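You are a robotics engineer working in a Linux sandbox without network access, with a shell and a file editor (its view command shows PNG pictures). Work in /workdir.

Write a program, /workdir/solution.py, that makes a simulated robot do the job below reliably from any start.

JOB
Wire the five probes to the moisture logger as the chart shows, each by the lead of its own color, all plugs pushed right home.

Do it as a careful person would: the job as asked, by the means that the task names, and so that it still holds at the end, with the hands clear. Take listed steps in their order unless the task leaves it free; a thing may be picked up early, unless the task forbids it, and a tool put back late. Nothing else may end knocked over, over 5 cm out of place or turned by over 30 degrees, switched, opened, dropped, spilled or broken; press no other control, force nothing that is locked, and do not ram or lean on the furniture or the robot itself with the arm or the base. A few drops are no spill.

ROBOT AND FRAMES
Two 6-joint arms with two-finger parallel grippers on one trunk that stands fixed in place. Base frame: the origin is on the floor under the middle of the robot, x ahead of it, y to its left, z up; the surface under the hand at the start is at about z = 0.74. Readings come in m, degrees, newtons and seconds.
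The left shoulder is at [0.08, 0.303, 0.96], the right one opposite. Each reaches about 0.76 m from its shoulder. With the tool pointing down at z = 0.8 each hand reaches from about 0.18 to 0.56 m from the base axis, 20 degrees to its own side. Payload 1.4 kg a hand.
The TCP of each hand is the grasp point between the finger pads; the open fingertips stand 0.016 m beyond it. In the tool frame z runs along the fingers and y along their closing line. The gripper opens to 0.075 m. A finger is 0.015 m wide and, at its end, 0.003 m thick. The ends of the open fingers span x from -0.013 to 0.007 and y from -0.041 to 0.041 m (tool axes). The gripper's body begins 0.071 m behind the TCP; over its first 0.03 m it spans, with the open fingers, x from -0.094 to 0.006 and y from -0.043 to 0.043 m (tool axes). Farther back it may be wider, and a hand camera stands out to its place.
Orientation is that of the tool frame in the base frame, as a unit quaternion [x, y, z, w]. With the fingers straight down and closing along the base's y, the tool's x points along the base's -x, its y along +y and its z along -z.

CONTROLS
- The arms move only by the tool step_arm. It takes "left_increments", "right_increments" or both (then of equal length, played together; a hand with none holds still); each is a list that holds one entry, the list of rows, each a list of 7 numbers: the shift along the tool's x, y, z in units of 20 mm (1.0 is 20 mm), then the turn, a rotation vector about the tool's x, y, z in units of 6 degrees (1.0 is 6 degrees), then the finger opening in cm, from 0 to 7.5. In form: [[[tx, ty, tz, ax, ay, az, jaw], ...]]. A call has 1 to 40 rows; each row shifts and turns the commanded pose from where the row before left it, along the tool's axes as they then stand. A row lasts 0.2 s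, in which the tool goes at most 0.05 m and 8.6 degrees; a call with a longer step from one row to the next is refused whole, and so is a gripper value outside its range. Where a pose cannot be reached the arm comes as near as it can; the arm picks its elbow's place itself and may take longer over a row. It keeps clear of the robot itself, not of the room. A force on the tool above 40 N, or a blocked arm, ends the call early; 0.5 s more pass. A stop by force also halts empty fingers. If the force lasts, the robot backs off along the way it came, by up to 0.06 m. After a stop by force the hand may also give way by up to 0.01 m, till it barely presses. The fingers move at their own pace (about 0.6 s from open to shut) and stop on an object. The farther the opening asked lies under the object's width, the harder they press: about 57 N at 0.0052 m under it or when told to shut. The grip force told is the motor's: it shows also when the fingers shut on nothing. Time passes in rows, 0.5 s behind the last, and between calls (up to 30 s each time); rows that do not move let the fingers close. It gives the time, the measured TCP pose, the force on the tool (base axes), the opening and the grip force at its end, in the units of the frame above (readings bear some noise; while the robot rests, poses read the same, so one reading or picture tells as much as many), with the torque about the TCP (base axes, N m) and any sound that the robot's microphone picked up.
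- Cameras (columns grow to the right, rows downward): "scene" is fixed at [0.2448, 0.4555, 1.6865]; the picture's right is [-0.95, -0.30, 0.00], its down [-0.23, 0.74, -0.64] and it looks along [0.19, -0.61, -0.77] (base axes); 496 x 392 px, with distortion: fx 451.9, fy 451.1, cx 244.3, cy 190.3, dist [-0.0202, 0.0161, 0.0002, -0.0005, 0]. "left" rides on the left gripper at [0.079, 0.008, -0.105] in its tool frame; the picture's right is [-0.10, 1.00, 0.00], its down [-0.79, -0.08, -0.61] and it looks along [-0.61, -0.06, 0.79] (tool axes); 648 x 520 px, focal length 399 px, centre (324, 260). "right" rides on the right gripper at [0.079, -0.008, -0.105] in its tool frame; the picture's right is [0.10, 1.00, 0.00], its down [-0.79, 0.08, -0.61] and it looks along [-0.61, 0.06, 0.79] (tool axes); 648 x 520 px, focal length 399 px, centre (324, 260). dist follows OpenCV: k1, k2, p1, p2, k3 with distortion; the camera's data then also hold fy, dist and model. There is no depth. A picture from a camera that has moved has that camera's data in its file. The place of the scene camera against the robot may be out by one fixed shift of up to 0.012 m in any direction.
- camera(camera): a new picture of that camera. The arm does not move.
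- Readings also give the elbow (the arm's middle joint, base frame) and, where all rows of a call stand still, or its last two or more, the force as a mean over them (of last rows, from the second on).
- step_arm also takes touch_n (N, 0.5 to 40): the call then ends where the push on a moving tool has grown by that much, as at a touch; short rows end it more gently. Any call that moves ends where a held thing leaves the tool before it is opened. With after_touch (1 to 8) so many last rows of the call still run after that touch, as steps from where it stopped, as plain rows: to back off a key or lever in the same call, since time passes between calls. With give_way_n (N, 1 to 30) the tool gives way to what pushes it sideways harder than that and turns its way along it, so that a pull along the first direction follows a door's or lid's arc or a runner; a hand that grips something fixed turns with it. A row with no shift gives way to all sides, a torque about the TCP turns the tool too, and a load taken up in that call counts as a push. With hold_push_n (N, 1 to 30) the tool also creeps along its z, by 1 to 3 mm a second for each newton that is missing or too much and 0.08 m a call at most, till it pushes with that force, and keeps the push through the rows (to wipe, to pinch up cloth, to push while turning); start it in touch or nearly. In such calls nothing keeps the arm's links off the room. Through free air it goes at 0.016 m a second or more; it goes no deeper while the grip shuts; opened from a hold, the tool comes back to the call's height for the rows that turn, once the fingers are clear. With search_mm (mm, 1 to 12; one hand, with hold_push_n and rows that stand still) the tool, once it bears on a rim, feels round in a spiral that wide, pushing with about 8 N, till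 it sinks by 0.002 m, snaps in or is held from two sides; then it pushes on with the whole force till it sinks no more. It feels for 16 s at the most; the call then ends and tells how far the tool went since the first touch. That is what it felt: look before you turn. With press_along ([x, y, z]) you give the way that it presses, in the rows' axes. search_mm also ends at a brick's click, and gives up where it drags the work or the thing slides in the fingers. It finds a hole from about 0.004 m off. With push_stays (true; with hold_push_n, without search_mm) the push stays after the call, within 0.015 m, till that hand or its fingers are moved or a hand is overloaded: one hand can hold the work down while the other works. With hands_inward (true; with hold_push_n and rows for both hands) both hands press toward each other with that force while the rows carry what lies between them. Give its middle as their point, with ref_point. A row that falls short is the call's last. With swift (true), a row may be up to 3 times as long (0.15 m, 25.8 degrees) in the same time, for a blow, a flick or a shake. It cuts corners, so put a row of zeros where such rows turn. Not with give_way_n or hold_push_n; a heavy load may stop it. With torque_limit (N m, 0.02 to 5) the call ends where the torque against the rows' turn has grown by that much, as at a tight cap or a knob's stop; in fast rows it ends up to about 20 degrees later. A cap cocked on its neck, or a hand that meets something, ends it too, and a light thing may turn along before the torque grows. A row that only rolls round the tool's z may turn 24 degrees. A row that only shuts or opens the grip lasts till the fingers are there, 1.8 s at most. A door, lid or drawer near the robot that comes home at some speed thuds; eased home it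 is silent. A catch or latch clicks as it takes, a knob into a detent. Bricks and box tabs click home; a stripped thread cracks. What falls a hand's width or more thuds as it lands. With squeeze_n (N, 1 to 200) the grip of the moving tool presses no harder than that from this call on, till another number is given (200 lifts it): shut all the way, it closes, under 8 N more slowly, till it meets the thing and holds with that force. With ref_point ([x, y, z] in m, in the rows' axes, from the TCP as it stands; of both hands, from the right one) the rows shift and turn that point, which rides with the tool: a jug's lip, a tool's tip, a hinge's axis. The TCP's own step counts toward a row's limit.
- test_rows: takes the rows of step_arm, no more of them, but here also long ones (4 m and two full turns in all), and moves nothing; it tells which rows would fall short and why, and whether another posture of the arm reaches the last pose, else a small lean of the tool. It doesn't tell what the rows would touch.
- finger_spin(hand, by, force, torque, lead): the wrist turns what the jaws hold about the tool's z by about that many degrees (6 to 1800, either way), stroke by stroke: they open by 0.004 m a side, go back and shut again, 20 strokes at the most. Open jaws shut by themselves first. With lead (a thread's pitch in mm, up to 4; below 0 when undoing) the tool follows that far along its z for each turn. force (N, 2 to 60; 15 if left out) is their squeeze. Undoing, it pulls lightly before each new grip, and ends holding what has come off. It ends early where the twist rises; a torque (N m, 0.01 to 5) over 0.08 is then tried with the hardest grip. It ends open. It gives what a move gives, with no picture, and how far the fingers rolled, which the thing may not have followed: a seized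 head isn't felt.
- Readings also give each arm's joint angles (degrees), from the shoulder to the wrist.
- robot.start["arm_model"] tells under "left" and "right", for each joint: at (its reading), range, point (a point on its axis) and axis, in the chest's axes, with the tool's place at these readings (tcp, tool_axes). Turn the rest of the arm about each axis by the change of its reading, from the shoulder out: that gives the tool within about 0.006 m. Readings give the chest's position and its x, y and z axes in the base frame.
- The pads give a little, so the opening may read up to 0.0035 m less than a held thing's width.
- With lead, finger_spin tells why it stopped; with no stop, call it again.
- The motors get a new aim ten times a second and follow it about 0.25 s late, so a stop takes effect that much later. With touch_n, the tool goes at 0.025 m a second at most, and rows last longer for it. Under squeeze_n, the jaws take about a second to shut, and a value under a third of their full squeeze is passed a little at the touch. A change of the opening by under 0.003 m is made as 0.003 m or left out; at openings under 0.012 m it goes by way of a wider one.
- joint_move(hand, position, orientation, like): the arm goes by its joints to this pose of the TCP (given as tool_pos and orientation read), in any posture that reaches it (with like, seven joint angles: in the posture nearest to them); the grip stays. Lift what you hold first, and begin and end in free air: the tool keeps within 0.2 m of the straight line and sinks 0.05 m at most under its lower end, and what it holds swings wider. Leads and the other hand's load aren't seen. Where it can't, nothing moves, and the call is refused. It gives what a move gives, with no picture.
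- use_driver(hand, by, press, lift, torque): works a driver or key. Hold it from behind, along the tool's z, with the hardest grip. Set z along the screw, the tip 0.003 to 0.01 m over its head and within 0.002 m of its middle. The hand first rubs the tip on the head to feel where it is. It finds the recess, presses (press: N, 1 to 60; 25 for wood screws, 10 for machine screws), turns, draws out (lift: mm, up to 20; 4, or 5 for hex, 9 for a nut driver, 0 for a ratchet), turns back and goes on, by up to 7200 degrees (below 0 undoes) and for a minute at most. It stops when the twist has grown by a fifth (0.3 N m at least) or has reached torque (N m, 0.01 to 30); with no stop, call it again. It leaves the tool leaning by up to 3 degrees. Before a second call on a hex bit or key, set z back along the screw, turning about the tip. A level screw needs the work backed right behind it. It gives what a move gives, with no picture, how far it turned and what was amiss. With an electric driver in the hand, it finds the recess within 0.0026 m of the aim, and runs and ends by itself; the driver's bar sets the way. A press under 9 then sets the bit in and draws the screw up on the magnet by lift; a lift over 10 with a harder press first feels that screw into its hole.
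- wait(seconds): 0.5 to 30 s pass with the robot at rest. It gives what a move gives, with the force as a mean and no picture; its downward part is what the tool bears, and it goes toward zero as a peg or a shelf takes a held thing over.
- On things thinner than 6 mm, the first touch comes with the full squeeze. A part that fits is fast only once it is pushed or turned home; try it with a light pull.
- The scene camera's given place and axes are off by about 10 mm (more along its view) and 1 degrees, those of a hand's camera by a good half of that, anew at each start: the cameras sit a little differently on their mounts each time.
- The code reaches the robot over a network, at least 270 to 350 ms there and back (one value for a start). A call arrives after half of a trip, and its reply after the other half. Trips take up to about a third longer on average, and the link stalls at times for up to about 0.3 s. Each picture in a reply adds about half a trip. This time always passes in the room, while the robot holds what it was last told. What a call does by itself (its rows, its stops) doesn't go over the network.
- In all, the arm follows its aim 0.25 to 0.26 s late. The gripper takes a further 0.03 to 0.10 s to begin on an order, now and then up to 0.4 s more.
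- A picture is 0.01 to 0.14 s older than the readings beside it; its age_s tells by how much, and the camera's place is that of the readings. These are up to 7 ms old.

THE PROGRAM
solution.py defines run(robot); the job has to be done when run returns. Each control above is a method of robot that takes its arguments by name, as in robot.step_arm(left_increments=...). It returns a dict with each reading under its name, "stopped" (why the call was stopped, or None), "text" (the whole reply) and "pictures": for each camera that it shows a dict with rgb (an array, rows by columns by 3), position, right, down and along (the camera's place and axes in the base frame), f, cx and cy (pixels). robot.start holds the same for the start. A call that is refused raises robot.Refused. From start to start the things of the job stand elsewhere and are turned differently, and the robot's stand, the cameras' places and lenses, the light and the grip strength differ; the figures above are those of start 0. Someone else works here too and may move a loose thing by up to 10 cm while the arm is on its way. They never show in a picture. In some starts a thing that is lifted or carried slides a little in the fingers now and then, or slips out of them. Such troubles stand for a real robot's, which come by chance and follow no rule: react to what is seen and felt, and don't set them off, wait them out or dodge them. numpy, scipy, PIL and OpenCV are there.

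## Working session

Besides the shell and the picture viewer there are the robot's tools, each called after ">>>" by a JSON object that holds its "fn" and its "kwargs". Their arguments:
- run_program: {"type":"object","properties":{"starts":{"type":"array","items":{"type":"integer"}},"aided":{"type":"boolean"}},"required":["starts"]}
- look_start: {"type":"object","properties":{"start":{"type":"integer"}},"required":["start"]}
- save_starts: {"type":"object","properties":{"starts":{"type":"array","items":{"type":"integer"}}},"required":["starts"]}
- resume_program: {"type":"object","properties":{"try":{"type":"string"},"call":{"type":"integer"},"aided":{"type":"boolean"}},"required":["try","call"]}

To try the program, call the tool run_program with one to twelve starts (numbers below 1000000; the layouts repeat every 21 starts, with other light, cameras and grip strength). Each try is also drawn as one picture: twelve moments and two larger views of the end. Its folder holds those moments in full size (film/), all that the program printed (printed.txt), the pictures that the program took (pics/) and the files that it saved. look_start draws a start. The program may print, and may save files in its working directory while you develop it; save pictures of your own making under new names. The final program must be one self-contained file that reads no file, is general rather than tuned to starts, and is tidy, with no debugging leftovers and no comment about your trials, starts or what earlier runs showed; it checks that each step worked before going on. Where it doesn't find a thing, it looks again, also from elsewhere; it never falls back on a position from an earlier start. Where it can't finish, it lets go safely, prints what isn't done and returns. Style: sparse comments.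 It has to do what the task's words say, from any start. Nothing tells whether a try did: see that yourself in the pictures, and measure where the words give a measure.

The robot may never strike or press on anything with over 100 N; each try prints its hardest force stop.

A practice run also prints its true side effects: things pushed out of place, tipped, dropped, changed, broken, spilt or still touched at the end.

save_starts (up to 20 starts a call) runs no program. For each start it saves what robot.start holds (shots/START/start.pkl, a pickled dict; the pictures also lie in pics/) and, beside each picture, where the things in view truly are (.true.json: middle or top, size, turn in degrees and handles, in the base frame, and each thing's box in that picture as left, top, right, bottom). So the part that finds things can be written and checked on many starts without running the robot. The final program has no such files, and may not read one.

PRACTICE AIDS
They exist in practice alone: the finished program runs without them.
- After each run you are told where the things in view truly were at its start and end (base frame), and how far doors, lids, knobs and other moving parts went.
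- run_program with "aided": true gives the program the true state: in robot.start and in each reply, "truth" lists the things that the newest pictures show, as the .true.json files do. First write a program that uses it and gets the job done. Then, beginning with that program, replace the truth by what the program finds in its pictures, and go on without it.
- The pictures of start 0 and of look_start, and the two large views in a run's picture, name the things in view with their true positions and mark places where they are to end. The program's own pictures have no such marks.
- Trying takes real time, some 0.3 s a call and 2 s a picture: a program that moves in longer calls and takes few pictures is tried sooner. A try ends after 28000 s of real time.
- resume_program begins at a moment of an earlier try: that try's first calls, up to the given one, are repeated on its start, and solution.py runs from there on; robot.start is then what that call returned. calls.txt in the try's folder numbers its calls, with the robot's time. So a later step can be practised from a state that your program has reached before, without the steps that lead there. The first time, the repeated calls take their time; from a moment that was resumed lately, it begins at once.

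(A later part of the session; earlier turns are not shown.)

```bash
cd /workdir; cat src/bench.py
```

```text
def outside(a, b):
    return np.hypot(np.maximum(a, 0), np.maximum(b, 0)) + np.minimum(np.maximum(a, b), 0)


class Bench:
    """Where the logger and the probes stand, and which plugs are in."""

    def __init__(self):
        self.logger = self.home = None
        self.sockets = {}
        self.block_yaw = 0.0
        self.wiring = {}
        self.seated = set()
        self.tried, self.doubted, self.stalled = [], [], []
        self.plugs = {colour: [] for colour in COLOURS}
        self.cords = {colour: np.zeros((0, 3)) for colour in COLOURS}
        self.places = {colour: [] for colour in COLOURS}
        self.arches = np.zeros(MAP_SIZE, np.float32)
        self.ground = self.rim = self.chart = self.lid_pattern = None

    def ports(self, logger=None):
        x, y, yaw = self.logger if logger is None else logger
        return np.array([x, y, PORT_Z]) + np.outer(np.arange(-2, 3) * PORT_PITCH, [np.cos(yaw), np.sin(yaw), 0])

    def set_ports(self, points):
        along = points[-1] - points[0]
        self.logger = np.r_[points.mean(axis=0)[:2], np.arctan2(along[1], along[0])]

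    def boxes(self):
        """The logger and the wood block: middle, long axis, half length, half width, top."""
        along = heading(np.degrees(self.logger[2]))
        return [(flat(self.logger) - PORT_SETBACK * np.cross(UP, along), along, 0.12, 0.0425, PORT_Z),
                (flat(self.sockets["green"]), heading(self.block_yaw), 0.07, 0.0475, PROBE_TOP)]

    def lid(self, skew=0, margin=0):
        half = 0.126 + margin, 0.048 + margin
        return level_grid(at_height(self.logger, PORT_Z), np.degrees(self.logger[2]) + skew, half, 0.001)

    def posts(self):
        """All that is round: middle, radius, top."""
        posts = [(hole, 0.008, hole[2] + 0.042) for hole in (self.hole(*key) for key in self.seated)]
        for colour, socket in self.sockets.items():
            posts.append((socket, SOCKET_RADIUS, SOCKET_Z))
            if colour == "white":
                posts += [(socket, 0.029, PROBE_TOP), (socket, 0.052, TABLE + 0.008)]
            elif colour in CORES:
                posts.append((socket, 0.05, PROBE_TOP))
        return posts

    def hole(self, colour, end):
        return self.sockets[colour] if end == "probe" else self.ports()[self.wiring[colour]]

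    def anchor(self, colour):
        """The top of the one plug of this lead that is in, or None."""
        return next((self.hole(*key) + 0.04 * UP for key in self.seated if key[0] == colour), None)

    def tug(self, colour, places):
        """The cost of the pull on the seated plug of a lead when the other is brought to these places."""
        span = lengths(flat(places - (places if self.anchor(colour) is None else self.anchor(colour))))
        return np.where(span < 0.38, 200 * np.maximum(span - 0.3, 0), np.inf)

    def expect(self, colour, *places):
        """Forget how a lead lay, and note where to look for it."""
        self.plugs[colour], self.cords[colour] = [], np.zeros((0, 3))
        self.places[colour] = [at_height(place, TABLE) for place in places]

    def lead_room(self, colour, points):
        """The distance of points from the other leads."""
        others = [c for c in COLOURS if c != colour]
        plugs = [centre + np.outer([-0.02, 0, 0.02], axis) for c in others for centre, axis in self.plugs[c]]
        return np.minimum(distances(points, [self.cords[c] for c in others]), distances(points, plugs) - 0.01)

    def near_arch(self, point):
        """Whether the slack of a lead that is plugged into a core may hang over this point."""
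        return point[0] > self.logger[0] + 0.1 and any(
            norm(flat(point - self.sockets[core])) < 0.18 for core in CORES if (core, "probe") in self.seated)

    def map_arches(self, clouds):
        """Note how high the cords of the leads that are plugged in, given as clouds by colour, reach over each place."""
        points = np.vstack([np.zeros((0, 3))] + [cloud for colour, cloud in clouds.items() if self.anchor(colour) is not None])
        heights = np.zeros(MAP_SIZE, np.float32)
        np.maximum.at(heights, tuple(np.int32(np.clip((points[:, :2] - MAP_CORNER) / MAP_CELL, 0, np.subtract(MAP_SIZE, 1))).T), points[:, 2])
        self.arches = cv2.dilate(heights, cv2.getStructuringElement(cv2.MORPH_ELLIPSE, (7, 7)))

    def snagging(self, hand):
        """The cost of having each set of points of the hand below those cords."""
        under = self.mapped(self.arches, hand) > hand[..., 2]
        return 12 * np.tanh(under.sum(axis=-1) / 3) + 0.5 * under.sum(axis=-1)

    def clearance(self, points, chart=True):
        """The distance of points from the nearest thing on the table."""
        sides = [(lengths((points - middle)[..., :2]) - radius, top) for middle, radius, top in self.posts()]
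        for middle, along, long, wide, top in self.boxes():
            a, b = abs((points - middle) @ along) - long, abs((points - middle) @ np.cross(UP, along)) - wide
            sides.append((outside(a, b), top))
        room = np.min([outside(side, points[..., 2] - top) for side, top in sides], axis=0)
        if chart and self.chart is not None:
            room = np.minimum(room, self.mapped(self.chart, points) + 0.3 * (points[..., 2] - TABLE))
        return room

    def litter_room(self, points, but):
        """The level distance of each set of points from the loose plugs, leaving out the plug at the given place."""
        room = np.ones(len(points))
        for centre, axis in itertools.chain(*self.plugs.values()):
            offset = points - centre
            gap = outside(abs(offset @ axis) - 0.018, abs(offset @ np.cross(UP, axis)) - PLUG_RADIUS).min(axis=1)
            room = np.where(lengths(but - centre) > 0.006, np.minimum(room, gap), room)
        return room

    def walls(self, colour):
        """Places on upright faces to lever a pin against, the way into the face, and how little they are liked.

        The table's own front is one of them for a lead that cannot fall.
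        """
        middle, along, long, wide, _ = self.boxes()[0]
        across, skews = np.cross(UP, along), (0, 15, -15)
        for z, dislike in ((TABLE + 0.009, 0), (TABLE + 0.019, 1.5)):
            for normal, depth, side, half in ((along, long, across, wide - 0.015), (across, wide, along, 0.09)):
                for sign, shift, skew in itertools.product((-1, 1), np.linspace(-half, half, 7), skews):
                    foot, push = sign * depth * normal + shift * side, turn(UP * np.radians(skew)) @ normal * -sign
                    drift = 400 * shortfall(sign * normal @ (middle - self.home), -0.012)
                    yield at_height(middle + foot, z), push, dislike + 70 * norm(np.cross(foot, push)) + abs(skew) / 6 + drift
            for core, angle in itertools.product(CORES, range(0, 360, 15)):
                yield at_height(self.sockets[core], z) + 0.05 * heading(angle), -heading(angle), dislike + 2
        for y, skew in itertools.product(middle[1] + np.arange(-0.4, 0.41, 0.04), skews * (self.anchor(colour) is not None)):
            place = np.array([np.polyval(self.rim, y), y, TABLE - 0.014])
            yield place, heading(skew - np.degrees(self.rim[0])), 4 + abs(skew) / 6

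    def in_sight(self, view, points):
        """Whether nothing stands between the camera and these points."""
        rise = (view.origin - points) / (view.origin[2] - points[..., 2:])
        seen = np.min([self.clearance(points + rise * h, False) for h in (0.006, 0.02, 0.035, 0.045, 0.06)], axis=0) > 0
        if self.chart is not None:
            seen &= (self.mapped(self.chart, points) > 0) & (self.mapped(self.ground, points) > -0.012)
        return seen

    @staticmethod
    def mapped(grid, points):
        return sample(grid, (points[..., 1::-1] - MAP_CORNER[::-1]) / MAP_CELL)

    def footing(self, points):
        """How much free table there is round these points."""
        return np.minimum(self.clearance(points), self.mapped(self.ground, points))

    def note(self, view):
        """Bring the places of the probes and the logger up to date with a picture."""
        for colour, uv in find_sockets(view):
            socket = view.on_plane(uv, SOCKET_Z)
            if ((colour, "probe") not in self.seated and norm(socket - view.origin) < 0.4
                    and 0.01 < norm(socket - self.sockets[colour]) < 0.13):
                log('  SOCKET MOVED', view.n, colour, socket * 1000)
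                self.sockets[colour] = socket
        self.track_logger(view)

    def empty_holes(self, view):
        """Which of the holes that should have a plug in them are seen to be empty."""
        seen = [(colour, "port", uv, PORT_Z) for uv in find_rings(view) for colour in COLOURS]
        seen += [(colour, "probe", uv, SOCKET_Z) for colour, uv in find_sockets(view)]
        return self.seated & {(colour, end) for colour, end, uv, z in seen
                              if norm(view.on_plane(uv, z) - self.hole(colour, end)) < 0.01}

    def shown(self, view, points):
        return view.shows(points) & self.in_sight(view, points) & (lengths(points - view.origin) < 0.42)

    def track_logger(self, view):
        """Find the lid's print in a picture and follow the logger if it has moved. False if it is not found."""
        def fit(skew, reach):
            return (*match(pattern(view, self.lid(skew, reach)), self.lid_pattern), skew)

        if view.shows(self.lid()).mean() < 0.2 or norm(view.origin - self.ports()[2]) > 0.45:
            return False
        score, shift, skew = fit(0, 0.008)
        log('  lid', view.n, round(float(score), 2), shift, 'share', view.shows(self.lid()).mean().round(2))
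        if score < 0.44:
            score, shift, skew = max((fit(skew, 0.14) for skew in range(-30, 31, 3)), key=lambda f: f[0] - abs(f[2]) / 300)
            log('  lid wide', round(float(score), 2), shift, skew)
        if score > 0.44 and (skew or norm(shift) > 6):
            yaw = self.logger[2] + np.radians(skew)
            self.logger = np.r_[self.logger[:2] + (turn(UP * yaw) @ np.r_[shift, 0])[:2] / 1000, yaw]
            log('  LOGGER MOVED', self.logger * 1000)
        return score > 0.44

    def map_table(self, views):
        """Distances to the table's rim and to the foot of the chart, and how the wood block is turned."""
        points = np.dstack(np.meshgrid(*(np.arange(n) * MAP_CELL + c for n, c in zip(MAP_SIZE, MAP_CORNER)),
                                       [TABLE], indexing="ij"))
        bare = np.any([view.shows(points) & (sample(view.table, view.project(points)) > 0.5) for view in views], axis=0)
        disc = cv2.getStructuringElement(cv2.MORPH_ELLIPSE, (9, 9))
        room = self.clearance(points, False)
        top = cv2.morphologyEx(np.uint8(bare | (room < 0.015)), cv2.MORPH_OPEN, np.ones((3, 3)))
        top = cv2.morphologyEx(top, cv2.MORPH_CLOSE, disc)
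        behind = points[..., 0] > self.logger[0] + 0.12
        top[behind & (room < 0.06)] = 1
        labels = cv2.connectedComponents(top)[1]
        top = labels == np.median(labels[room < 0])

        def distance(mask):
            inner, outer = (cv2.distanceTransform(np.uint8(m), cv2.DIST_L2, 5) for m in (mask, ~mask))
            return (inner - outer) * MAP_CELL

        self.ground = distance(top)
        self.chart = distance(top | (points[..., 0] < self.logger[0] + 0.22) | (abs(points[..., 1] - self.logger[1]) > 0.4))
        front = points[(self.ground > 0).argmax(axis=0), np.arange(MAP_SIZE[1])]
        x, y, _ = front[abs(front[:, 1] - self.logger[1]) < 0.4].T
        self.rim = least_squares(lambda line: np.polyval(line, y) - x, [0, np.median(x)], loss="cauchy", f_scale=0.004).x - [0, 0.005]
        self.home = self.boxes()[0][0]
        self.turn_block(views)

    def turn_block(self, views):
        rim = np.array([(a * 0.066, b * 0.0435, 0) for a in np.linspace(-1, 1, 13) for b in np.linspace(-1, 1, 9)
                        if max(abs(a), abs(b)) == 1])
        yaws = np.arange(0, 180, 1.5)
        points = at_height(self.sockets["green"], PROBE_TOP) + rim @ turns(UP, np.radians(yaws)).transpose(0, 2, 1)
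        misses = sum(np.sum(view.shows(points) & (sample(view.shade("wood"), view.project(points)) < 0), axis=1)
                     for view in views if view.shows(self.sockets["green"]))
        if np.ndim(misses):
            self.block_yaw = yaws[sum(np.roll(misses, k) * (6 - abs(k)) for k in range(-5, 6)).argmin()]

    def guess_sockets(self, sights):
        """Place the probes roughly. False if one is missing."""
        middle = self.ports()[2]
        for colour in COLOURS:
            points = np.reshape([view.on_plane(uv, SOCKET_Z) for view, _, sockets, _ in sights
                                 for c, uv in sockets if c == colour], (-1, 3))
            points = points[(lengths(points - middle) < 0.5) & (abs(points[:, 0] - middle[0]) < 0.26)]
            if len(points):
                close = lengths(points[:, None] - points) < 0.04
                self.sockets[colour] = np.median(points[close[close.sum(axis=1).argmax()]], axis=0)
        return len(self.sockets) == len(COLOURS)

    def calibrate(self, arms, tips, sights, loose):
        """Fit the errors of the arms and cameras together with the places of the ports, sockets and plugs."""
        things = [(c, "socket", socket) for c, socket in self.sockets.items()]
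        things += [(c, "plug", centre) for c, plugs in self.plugs.items() for centre, _ in plugs]
        places = np.array([place for _, _, place in things]).reshape(-1, 3)
        marks = []
        for view, rings, sockets, plugs in sights:
            seen = []
            for kind, found, reach in (("socket", sockets, 0.05 if loose else 0.015), ("plug", plugs, 0.02)):
                for colour, uv in found:
                    gaps = [(norm(view.on_plane(uv, place[2]) - place), k) for k, (*name, place) in enumerate(things)
                            if name == [colour, kind]]
                    if gaps and min(gaps)[0] < reach:
                        seen.append((5 + min(gaps)[1], uv))
            points = view.on_plane(rings, PORT_Z)
            row = row_of_ports(points)
            if row is not None:
                seen += enumerate(rings[row])
            elif not loose:
                gaps = lengths(points[:, None] - self.ports())
                seen += [(gap.argmin(), uv) for gap, uv in zip(gaps, rings) if gap.min() < 0.012]
            if seen:
                marks.append((view, [k for k, _ in seen], np.array([uv for _, uv in seen])))
        errors = np.r_[np.radians([1, 1, 1, 2, 1.5, 3]), [0.01] * 3, np.radians([0.7] * 3), 0.008, 0.004, 0.003]
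        spread = np.r_[errors, errors, 0.1, 0.1, 0.3, [0.1] * 2 * len(places)]
        prior = np.r_[np.zeros(30), self.logger, places[:, :2].ravel()]

        @functools.lru_cache(4)
        def cameras(arm, _):
            return {view: arm.eye(*arm.pose(view.q)) for view, _, _ in marks if view.arm is arm}

        def misses(x):
            arms[0].errors, arms[1].errors, self.logger, places[:, :2] = x[:15], x[15:30], x[30:33], x[33:].reshape(-1, 2)
            points, out = np.vstack([self.ports(), places]), [(x - prior) / spread]
            for view, which, uv in marks:
                view.origin, view.axes = cameras(view.arm, view.arm.errors.tobytes())[view]
                out.append((view.project(points[which]) - uv).ravel())
            for view, uv in tips:
                view.origin, view.axes = view.arm.eye(np.zeros(3), np.eye(3))
                out.append((view.project(FINGERTIPS) - uv).ravel())
            return np.concatenate(out)

        fit = least_squares(misses, np.r_[arms[0].errors, arms[1].errors, prior[30:]], x_scale=spread,
                            loss="soft_l1" if loose else "cauchy", f_scale=2.0, max_nfev=25)
        left = misses(fit.x)[len(prior):]
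        self.sockets = dict(zip(self.sockets, places))
        for view, *_ in sights:
            view.place()
        log('calibrated', len(left), np.median(abs(left)).round(2), np.mean(abs(left) > 3).round(2), self.logger * 1000, {c: s[:2] * 1000 for c, s in self.sockets.items()})
        for arm in arms: log(arm.side, np.degrees(arm.errors[:6]), arm.errors[6:9] * 1000, np.degrees(arm.errors[9:12]), arm.errors[12:] * 1000)
```

```bash
cd /workdir; cat src/plan.py
```

```text
def hand_points():
    """Points on the shut fingers, the gripper's body and the camera (tool axes), and the finger each moves with."""
    z, flank, thick = np.array(FINGER[::-1]).T
    points = []
    for h in np.linspace(0.016, -0.054, 8):
        back = np.interp(h, z, flank)
        points += [(x, sign * np.interp(h, z, thick), h, sign)
                   for x in np.linspace(0.007, back, 2 - int(back / 0.02)) for sign in (-1, 1)]
    points += itertools.product(np.linspace(-0.094, 0.006, 6), np.linspace(-0.05, 0.05, 6), (-0.062, -0.1), [0])
    points += [(x, y, z, 0) for x, z in ((0.03, -0.085), (0.055, -0.088), (0.08, -0.09), (0.1, -0.1), (0.108, -0.125))
               for y in (-0.028, -0.01, 0.01, 0.028)]
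    return np.array(points)[:, :3], np.outer(np.array(points)[:, 3], [0, 0.5, 0])


HAND, HAND_OPENS = hand_points()


def hand_at(p, R, opening):
    return p[..., None, :] + (HAND + np.multiply.outer(opening, HAND_OPENS)) @ np.swapaxes(R, -1, -2)


def hand_room(bench, points):
    return np.minimum(bench.clearance(points).min(axis=-1), points[..., HAND[:, 2] < -0.02, 2].min(axis=-1) - TABLE)


def grasp_pose(centre, axis, part, tilt):
    """The pose that pinches a level part with the fingertips down on what it lies on."""
    R = np.stack([axis, np.cross(axis, UP), 0 * axis - UP], axis=-1) @ tilt
    corners = np.array([(x, y * (part.radius + 0.003), 0.016) for x in (-0.004, 0.007) for y in (-1, 1)])
    up = R[..., 2, :]
    depth = (part.height + (up @ corners.T).min(axis=-1)) / up[..., 2]
    return centre - part.setback * axis - depth[..., None] * R[..., 2], R


def one_rod(centre, axis):
    return centre[None], axis[None], np.zeros(1)


def batches(costs, possible, size):
    """The indices of the possible choices, the cheapest first, in parts of that size."""
    order = np.argsort(costs)
    order = order[possible[order]][:40 * size]
    return [order[k:k + size] for k in range(0, len(order), size)]


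def plan_grasp(arm, bench, rods, part, angles):
    """The cheapest grasp of one of the rods (middles, axes, costs) at one of the angles (skew, lean, pitch, cost)."""
    centres, axes, costs = (np.repeat(item, len(angles), axis=0) for item in rods)
    tilts = np.tile(Rot.from_euler("ZXY", angles[:, :3], degrees=True).as_matrix(), (len(rods[0]), 1, 1))
    p, R = grasp_pose(centres, axes, part, tilts)
    above = p - HOVER * R[..., 2]
    margin = np.minimum(arm.margin(p, R), arm.margin(above, R))
    costs = costs + np.tile(angles[:, 3], len(rods[0])) + 0.3 * shortfall(margin, 10)
    costs += sum(20 * (lengths(centres - part.setback * axes - place) < 0.015) for place in bench.tried)
    best = Grasp(np.inf)
    for some in batches(costs, margin > 2, 100):
        if costs[some[0]] > best.cost:
            break
        for spare, penalty in ((0.018, 0), (0.011, 2)):
            skew = np.arctan2(abs(tilts[some, 0, 1]), abs(tilts[some, 1, 1]))
            opening = np.minimum((2 * part.radius + spare + 0.01 * np.sin(skew)) / np.cos(skew), 0.055)
            low = hand_at(p[some] + 0.005 * UP * (part is CORD), R[some], opening)
            room = np.minimum(hand_room(bench, low), hand_room(bench, hand_at(above[some], R[some], opening)))
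            room = np.minimum(room, bench.litter_room(low[:, :8], centres[some]) + 0.002)
            total = np.where(room > 0.002, costs[some] + penalty + 600 * shortfall(room, 0.012) + bench.snagging(low), np.inf)
            if total.min() < best.cost:
                k = some[total.argmin()]
                best = Grasp(total.min(), arm, centres[k], axes[k], part, tilts[k], opening[total.argmin()], angles, k // len(angles))
    return best


def pivot_path(wall, held, goal, shares, lever=LEVER):
    """Poses that carry the pinch up and toward a wall, round the pin's tip, from one angle of the plug to another.

    wall holds the place of the tip, the way into the wall and how far the hand leans at first, once or for many walls.
    The plug ends just so steep that its pin, and not its body, touches the wall.
    """
    tip, inward, first = wall
    share = np.reshape(shares, (-1,) + (1,) * np.ndim(tip))
    lean = np.radians(first + (goal + STEEPEST - 92 - first) * share ** 2)
    slope = np.radians(STEEPEST + (first + 90 - held - STEEPEST) * (1 - share) ** 2)
    x, z = inward * np.cos(lean) - UP * np.sin(lean), -UP * np.cos(lean) - inward * np.sin(lean)
    R = np.stack([x, np.cross(z, x), z], axis=-1)
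    pinch = UP * (0.005 * share + lever * np.sin(slope)) - inward * (lever * np.cos(slope) + PIN_RADIUS * np.sin(slope))
    return tip + pinch - R @ PINCH, R


def plan_pivot(arm, bench, colour, held, goal, start):
    """The cheapest wall at which a plug, held at that angle to the fingers, can be levered round to the goal."""
    tips, inward, costs, flatter = (np.array(part) for part in zip(*(
        wall + (flatter,) for wall in bench.walls(colour) for flatter in (0, 9, 18))))
    walls = tips, inward, (max(held - 60, goal + STEEPEST - 92) - flatter)[:, None]
    costs += flatter / 7 + 15 * lengths(flat(tips - start)) + bench.tug(colour, tips)
    costs += 200 * shortfall(bench.lead_room(colour, at_height(tips - 0.02 * inward, TABLE)), 0.02)
    costs += sum(4 * (lengths(flat(tips - place)) < 0.05) for place in bench.stalled)
    p, R = pivot_path(walls, held, goal, np.linspace(0, 1, 4))
    p, R = np.vstack([p, p[[0, 3]] - 0.025 * inward + [[0 * UP], [0.05 * UP]]]), R[[0, 1, 2, 3, 0, 3]]
    margin = arm.margin(p.reshape(-1, 3), R.reshape(-1, 3, 3)).reshape(len(p), -1).min(axis=0)
    costs += 0.3 * shortfall(margin, 10)
    best = np.inf, None
    for part in batches(costs, margin > 3, 30):
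        if costs[part[0]] >= best[0]:
            break
        hand = hand_at(p[:, part], R[:, part], 0.013)
        room = np.minimum(bench.clearance(hand), hand[..., 0] - BODY_FRONT)
        room = np.min([room[..., HAND[:, 2] < -0.02].min(axis=(0, 2)), room[4].min(axis=1),
                       bench.clearance(tips[part] - 0.05 * inward[part]) - 0.02], axis=0)
        total = np.where(room > 0.002, costs[part] + 400 * shortfall(room, 0.01), np.inf)
        if total.min() < best[0]:
            best = total.min(), [item[part[total.argmin()]] for item in walls]
    return best


def plan_seat(arm, bench, hole, plug, trail, used=()):
    """The cost and the axes of the best way to hold a plug (tip and axis in the tool's axes) upright over a hole.

    The camera should look along the trail, past the seated plugs, and not from a side that it has used in vain.
    """
    outward = unit(flat(hole) - arm.base)
    rolls = np.arange(-100, 101, 10)
    R = turns(UP, np.radians(rolls)) @ frame(-UP, -outward) @ frame(plug[1], np.array([1.0, 0, 0])).T
    p, sides = hole - R @ plug[0], -outward @ turns(UP, -np.radians(rolls))
    margin = np.minimum(arm.margin(p + 0.025 * UP, R), arm.margin(p - 0.04 * UP, R))
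    room = bench.clearance(hand_at(p - PIN_LENGTH * UP, R, 0.024)[:, HAND[:, 2] < -0.02]).min(axis=-1)
    costs = abs(rolls) / 60 + 2 * (1 + sides @ trail) + 0.3 * shortfall(margin, 15) + 300 * shortfall(room, 0.02)
    for offset in (flat(bench.hole(*key) - hole) for key in bench.seated):
        costs += 150 * shortfall(abs(np.cross(sides, offset) @ UP), 0.028) * (abs(sides @ offset - 0.06) < 0.05)
    costs += sum(8 * (sides @ unit(flat(side)) > 0.88) for side in used)
    # The joints give under the push, and the robot stops an arm that has given by about 0.38 rad.
    lever = R @ (plug[0] - arm.kin.wrist)
    pitch = 1.6 * norm(flat(hole) - arm.base) / STIFFNESS[1] + (lever + abs(arm.kin.links[2]) * R[:, :, 2]) @ outward / STIFFNESS[3]
    costs += 0.6 * shortfall(0.38 / np.hypot(pitch, lever @ np.cross(UP, outward) / STIFFNESS[4]), 27)
    costs[(margin < 2) | (room < 0.002)] = np.inf
    return costs.min(), R[costs.argmin()]


def held_at(angle):
    """The tip and the axis, in the tool's axes, of a plug that points so many degrees away from the fingers."""
    axis = turn([0, np.radians(angle), 0]) @ UP
    return PINCH + (LEVER - 0.002) * axis, axis


def gripped(grasp):
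    tip, axis = held_at(np.sign(grasp.tilt[0, 0]) * np.degrees(np.arccos(grasp.tilt[0, 2])))
    return tip + grasp.part.setback * axis, axis


def grasp_angles(skews, leans, pitches, extra):
    """Rows of skew, lean, pitch and cost. Fingers that both lean and point back reach only the top of a rod."""
    angles = np.array(list(itertools.product(skews, leans, pitches)), float)
    slant, lean, pitch = abs(np.sin(np.radians(angles[:, 0]))), abs(angles[:, 1]), angles[:, 2]
    return np.column_stack([angles, (3 + lean / 2) * slant + 6 * slant ** 2 + extra(slant, lean, pitch)])


SKEWS = np.array([0, 18, -18, 36, -36, 52, -52])
CORD_ANGLES = grasp_angles(
    np.r_[SKEWS, SKEWS + 180], (0, 8, -8, 15, -15), (0, 12, -12, 24, -24, -36),
    lambda slant, lean, pitch: (lean / 4.5) ** 2 + abs(pitch) / 15 + shortfall(pitch, -12) * (0.1 + 2 * slant + lean / 8))
PLUG_ANGLES = grasp_angles(
    np.r_[SKEWS, SKEWS + 180], (0, 8, -8, 16, -16, 24, -24), (0, 12, -12, 24, -24, -33, 31),
    lambda slant, lean, pitch: (lean / 12) ** 2 + abs(pitch) / 15 + 20 * ((lean > 8) & (pitch < -12)))
NECK_ANGLES = np.vstack([grasp_angles(
    SKEWS[:3] + back, range(-42, 43, 7), pitches,
    lambda slant, lean, pitch: 6 + (lean / 22) ** 4 + abs(pitch) / 15 + shortfall(pitch, -12) * lean / 40)
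    for back, pitches in ((0, (-12, 0, 10, 18, 25, 31)), (180, (0, -12, -24, -33)))])
PIN_FIRST_ANGLES = grasp_angles(
    range(-36, 37, 12), range(-12, 13, 6), (-15, -8, 0, 8, 15, 22),
    lambda slant, lean, pitch: (lean / 6) ** 2 + abs(pitch - 15) / 10 + shortfall(pitch, 0) / 2 + 20 * ((lean > 8) & (pitch < -12)))


def roll_of(arm):
    p, R = arm.pose()
    return roll_to(arm, p, turn(np.cross(-UP, R[:, 2])).T @ R[:, 0])


def roll_to(arm, p, toward):
    """The roll, within the wrist's range, that turns the camera from the base's side to that side."""
    inward = unit(arm.base - flat(p))
    return np.clip(np.arctan2(np.cross(inward, toward)[2], inward @ toward), -1.88, 1.88)


def hanging_pose(arm, p, roll):
    """The pose at p, or nearer to the base if need be, that leans away from the base no more than it must."""
    inward = unit(arm.base - flat(p))
    R = turns(np.cross(UP, inward), np.radians(np.arange(121))) @ frame(-UP, turn(UP * roll) @ inward)
    for back in np.arange(0, 0.3, 0.01):
        margin = arm.margin(p + back * inward, R)
        if margin.max() > 4:
            break
    return p + back * inward, R[np.minimum(margin, 12).argmax()]


def glide(arm, start, end, count):
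    """Hanging poses from one point and roll to another, starting and ending gently."""
    shares = 0.5 - 0.5 * np.cos(np.linspace(0, np.pi, count + 1)[1:])
    return [hanging_pose(arm, x[:3], x[3]) for x in np.r_[start] + np.outer(shares, np.r_[end] - np.r_[start])]


def dangling(arm, point, roll, plug):
    """The hanging pose at which the cord of a held plug comes down from that point."""
    return hanging_pose(arm, point + 0.06 * flat(hanging_pose(arm, point, roll)[1] @ plug[1]), roll)


def overreach(arm, points):
    return 200 * np.maximum(lengths(points - arm.kin.point[1]) - 0.71, 0)


def lanes(bench, length, gaps, skews, straights=(1,)):
    """Lines of points that lead away from the logger's ends; after a straight part they bend away from the robot."""
    middle, along = bench.boxes()[0][:2]
    back = np.cross(UP, along)
    sign, gap, shift, skew, straight = np.array(list(itertools.product(
        (-1, 1), gaps, np.linspace(-0.06, 0.06, 9), skews, straights))).T[..., None, None]
    bend = np.radians(skew) + np.clip((np.arange(0, length, LANE_STEP)[:, None] - straight) / 0.07, 0, 1.7)
    steps = LANE_STEP * (sign * np.cos(bend) * along + np.sin(bend) * back)
    tips = middle + sign * (0.12 + gap) * along + shift * back + TABLE * UP
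    return tips + np.cumsum(steps, axis=1) - steps


def pick_costs(centres, axes, seats):
    """How awkward it is to plug in plugs that lie about so. seats tells for each arm how awkward all but the grasp is."""
    costs = 0
    for near in axes @ turns(UP, np.radians([-18, 0, 18])):
        options = []
        for skew in SKEWS[:5]:
            pose = grasp_pose(centres + 0.015 * near, near, PLUG, Rot.from_euler("ZY", (skew, 10), degrees=True).as_matrix())
            options += [min(seat, 30) + abs(skew) / 10 + np.clip(10 - arm.margin(*pose), 0, 16) for arm, seat in seats.items()]
        costs += np.min(options, axis=0) / 3
    return costs


def spot_costs(bench, colour, lines, seats):
    """How bad a place the start of each line is for the pin of a plug."""
    tips, outs, beds = lines[:, 0], (lines[:, 1] - lines[:, 0]) / LANE_STEP, (lines[:, :2] + lines[:, 1:3]) / 2
    costs = pick_costs(tips + LEVER * outs + PLUG_RADIUS * UP, -outs, seats)
    costs += 300 * shortfall(bench.footing(beds).min(axis=1), 0.06)
    costs += 400 * shortfall(bench.lead_room(colour, beds).min(axis=1), 0.035)
    return costs + 30 * lengths(flat(tips - bench.hole(colour, "port"))) + 15 * lengths(flat(tips - bench.hole(colour, "probe")))


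def resting_pose(arm, bench, line, plug):
    """The pose and the roll that put a held plug, or else a cord, down at the start of a line; None if there are none."""
    out = unit(line[1] - line[0])
    toward = np.cross(UP, out) * np.sign(out[1]) if plug is None else -out * np.sign(plug[1][0])
    place = line[0] + (LEVER if plug is None else norm(plug[0] - PINCH)) * out + 0.02 * UP
    roll = roll_to(arm, place, toward)
    p, R = hanging_pose(arm, place, roll)
    if plug is not None:
        ends = np.array([plug[0], plug[0] - 0.014 * plug[1], plug[0] - 0.045 * plug[1], [0, 0, 0.016]]) @ R[2]
        p[2] = TABLE - np.min(ends - [0, 0.005, 0.005, 0.001])
    if (norm(flat(p - place)) < 0.005 and R[:, 0] @ toward > 0.7 and arm.margin(np.array([p, p + 0.08 * UP]), R).min() > 2
            and hand_room(bench, hand_at(p, R, 0.024)) > 0.004):
        return (p, R), roll
    return None


def plan_place(arm, bench, colour, plug, seats):
    """The best way to put the loose plug of a lead down beside the logger, its cord running back to the seated one."""
    lines = lanes(bench, 0.125, (0.08, 0.11, 0.14, 0.18, 0.22, 0.26), range(-180, 180, 20))
    back = flat(bench.anchor(colour) - lines[:, 1])
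    bend = np.arccos(np.clip(np.sum(back * (lines[:, 1] - lines[:, 0]), axis=1) / lengths(back) / LANE_STEP, -1, 1))
    costs = spot_costs(bench, colour, lines, seats) + 60 * shortfall(bench.mapped(bench.ground, lines[:, 3:]).min(axis=1), 0.11)
    costs += bench.tug(colour, lines[:, 2]) + 80 * shortfall(lengths(back), 0.23) + 3 * bend ** 2
    best = Lay(np.inf)
    for k in np.argsort(costs)[:400]:
        if costs[k] >= best.cost:
            break
        rest = resting_pose(arm, bench, lines[k], plug)
        if rest and costs[k] + 30 * (1 + rest[0][1][2, 2]) < best.cost:
            best = Lay(costs[k] + 30 * (1 + rest[0][1][2, 2]), [rest[0]], rest[1], lines[k, :2])
    return best


def plan_lay(arm, bench, colour, plug, seats):
    """The best way to lay out a whole lead that hangs by one plug, or else by its cord, along the table's front."""
    lines = lanes(bench, LEAD_LENGTH, (0.04, 0.06, 0.09), (-12, 0, 12), (0.2, 0.26, 0.32, 0.38, 0.44))
    slopes = lines + np.outer(LANE_STEP * np.arange(lines.shape[1]) - 0.045, UP)
    costs = spot_costs(bench, colour, lines, seats) + overreach(arm, slopes).max(axis=1) / 2
    for weight, room, wanted in ((300, bench.mapped(bench.ground, lines), 0.08), (200, bench.clearance(lines[:, 3:]), 0.04),
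                                 (200, bench.lead_room(colour, lines), 0.04)):
        costs += weight * shortfall(room.min(axis=1), wanted + 0.03 * (plug is None))
    for k in np.argsort(costs)[:200]:
        rest = resting_pose(arm, bench, lines[k], plug)
        if rest:
            pose, roll = rest
            poses = [hanging_pose(arm, p, roll) if plug is None else dangling(arm, p, roll, plug) for p in slopes[k, :3:-1]]
            return Lay(costs[k], poses + [pose], roll, lines[k])
    return Lay(np.inf)


def beds(bench, colour, end, seats, reach=0.27):
    """Lines round one hole of a lead on which its other plug may come to rest: their costs, points and ways out."""
    outs = circle(1.0, 180)
    lines = at_height(bench.hole(colour, end), TABLE) + reach * np.linspace(1, 1.55, 6)[:, None] * outs[:, None]
    room = np.minimum(bench.clearance(lines), bench.mapped(bench.ground, lines) - 0.02)
    costs = 300 * shortfall(room.min(axis=1), 0.08) + 400 * shortfall(bench.lead_room(colour, lines).min(axis=1), 0.04)
    costs += 50 * np.maximum(lines[:, 3, 0] - bench.logger[0] - 0.05, 0) + pick_costs(lines[:, 1] + PLUG_RADIUS * UP, outs, seats)
    costs += sum(1.5 * (outs @ unit(flat(bench.hole(*key) - bench.hole(colour, end))) > 0.9) for key in bench.seated)
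    return costs + 5 * lengths(flat(lines[:, 3] - bench.hole(colour, other(end)))), lines, outs


def plan_trail(arm, bench, colour, end, plug, seats):
    """The best way to bring a lead that hangs by one plug down to that plug's hole, the rest trailing on the table."""
    costs, lines, outs = beds(bench, colour, end, seats)
    costs += overreach(arm, lines[:, -1] + 0.45 * UP)
    k, hole = costs.argmin(), bench.hole(colour, end)
    roll = roll_to(arm, hole, -outs[k])
    poses = [dangling(arm, p, roll, plug) for p in np.linspace(lines[k, -1] + 0.45 * UP, hole + 0.12 * UP, 14)]
    return Lay(costs[k], poses, roll, lines[k])


def plan_haul(arm, bench, colour, way, side):
    """The way to pull a plug that hangs over the table's rim up onto it, with the cord held so far from the seated plug."""
    anchor, back = bench.anchor(colour), np.cross(UP, bench.boxes()[0][1])
    roll = roll_to(arm, anchor + way * back, side * back)
    poses = [hanging_pose(arm, anchor + (way - 0.005) * (np.cos(a) * back + np.sin(a) * UP), roll) for a in (0.7, 0.5, 0.35, 0.2)]
    poses[1:] = [pose for pose in poses[1:] if hand_room(bench, hand_at(*pose, 0.024)) > 0.01]
    return Lay(30 * (1 + poses[-1][1][2, 2]), poses, roll, np.tile(anchor - 0.06 * back, (4, 1)))


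def plan_draw(arm, bench, colour, end, way, side, seats):
    """The best way to lay out the loose plug of a lead whose other plug is in, with the cord held so far from that.

    The loose end leaves the fingers on that side of the tool's x. A long loose end trails, and its plug lands nearer.
    """
    if way < 0.21:
        return plan_haul(arm, bench, colour, way, side)
    best, foot = Lay(np.inf), at_height(bench.anchor(colour), TABLE)
    reach = np.interp(way, [0.24, 0.31], [0.12, 0.27])
    for cost, line, out in sorted(zip(*beds(bench, colour, other(end), seats, reach)), key=lambda bed: bed[0])[:40]:
        place = foot + (way - np.interp(way, [0.24, 0.31], [0.05, 0.11])) * out + 0.035 * UP
        roll = roll_to(arm, place, side * out)
        p, R = hanging_pose(arm, place, roll)
        while hand_room(bench, hand_at(p, R, 0.024)) < 0.01:
            p = p + 0.01 * UP
        cost += 100 * norm(p - place) + 30 * (1 + R[2, 2])
        if cost < best.cost:
            best = Lay(cost, [hanging_pose(arm, foot + (way - 0.06) * out + 0.15 * UP, roll), (p, R)], roll, line)
    return best


def cord_rods(bench, colour, clouds, cord, axes, way):
    """Where a traced cord may be pinched: level rods that point along it, their costs, and the way to each."""
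    offsets, further = cord - cord[:, None], way - way[:, None]
    near = lengths(offsets) < 0.02
    sense = np.sum(near * further * np.sum(offsets * axes[:, None], axis=2), axis=1)
    level = flat(axes) * np.where(sense < 0, -1, 1)[:, None]
    room = np.minimum(bench.clearance(cord), cord[:, 2] - TABLE)
    centres = cord - np.outer(np.minimum(room - CORD_RADIUS, 0.012), UP)
    costs = 30 * abs(way - way.max() / 2) if bench.anchor(colour) is None else 80 * abs(way - 0.34) + 100 * shortfall(way, 0.24)
    costs += 15 * axes[:, 2] ** 2 + 15 * np.any(near & (abs(further) > 0.06), axis=1) + 3 * (centres[:, 2] > TABLE + 0.008)
    costs += 1500 * shortfall(distances(centres, clouds.values()), 0.025)
    some = np.unique(np.rint(cord / 0.015), axis=0, return_index=True)[1]
    return (centres[some], level[some] / lengths(level[some])[:, None], costs[some]), way[some]


def sliding_poses(arm, bench, tips):
    """The cost and the poses that lead the shut fingertips through these points, leaning no more than they must."""
    leans, best = np.arange(0, 46, 3), (np.inf, None)
    for roll in np.radians([-100, -60, 0, 60, 100]):
        poses = []
        for tip in tips:
            inward = unit(arm.base - flat(tip))
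            R = turns(np.cross(UP, inward), np.radians(leans)) @ frame(-UP, turn(UP * roll) @ inward)
            p = tip - R @ FINGERTIPS.mean(axis=0)
            reached = np.minimum(arm.margin(p, R), arm.margin(p + 0.03 * UP, R)) > 4
            if reached.any():
                poses.append((p[reached.argmax()], R[reached.argmax()]))
        if len(poses) == len(tips):
            hands = np.array([hand_at(p, R, 0.0) for p, R in poses])
            room = hand_room(bench, hands).min()
            cost = 20 * (1 + poses[0][1][2, 2]) + 400 * max(0.015 - room, 0) + bench.snagging(hands).max()
            if room > 0.005 and cost < best[0]:
                best = cost, poses
    return best


def plan_drag(arm, bench, cord, axes, way):
    """The best way to hook a cord with the shut fingers and to drag it over the table to where it can be grasped."""
    def trouble(points):
        return 150 * np.maximum(lengths(flat(points - arm.base)) - 0.52, 0) + 200 * shortfall(bench.footing(points), 0.06)

    some = np.unique(np.rint(cord / 0.02), axis=0, return_index=True)[1]
    some = some[(cord[some, 2] < TABLE + 0.008) & (abs(way[some] - way.max() / 2) < way.max() / 2 - 0.03)]
    node, angle, length = np.reshape(list(itertools.product(some, range(24), (0.05, 0.08, 0.11))), (-1, 3)).T
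    points, toward = at_height(cord[node.astype(int)], TABLE + 0.002), circle(1.0, 24)[angle.astype(int)]
    square = abs(np.cross(axes[node.astype(int)], toward)[:, 2])
    paths = np.linspace(points - toward * 0.02 / np.maximum(square, 0.7)[:, None], points + toward * length[:, None], 6, axis=1)
    costs = trouble(paths[:, -1]) + 10 * (1 - square) + sum(5 * (lengths(points - place) < 0.03) for place in bench.tried)
    possible = (square > 0.7) & (bench.footing(paths).min(axis=1) > 0.018) & (trouble(paths[:, -1]) < trouble(points) - 4)
    best = Lay(np.inf)
    for k, in batches(costs, possible, 1):
        cost, poses = sliding_poses(arm, bench, paths[k]) if costs[k] < best.cost else (np.inf, None)
        if costs[k] + cost < best.cost:
            best = Lay(costs[k] + cost, poses, None, np.array([points[k], paths[k, -1]]))
    return best
```

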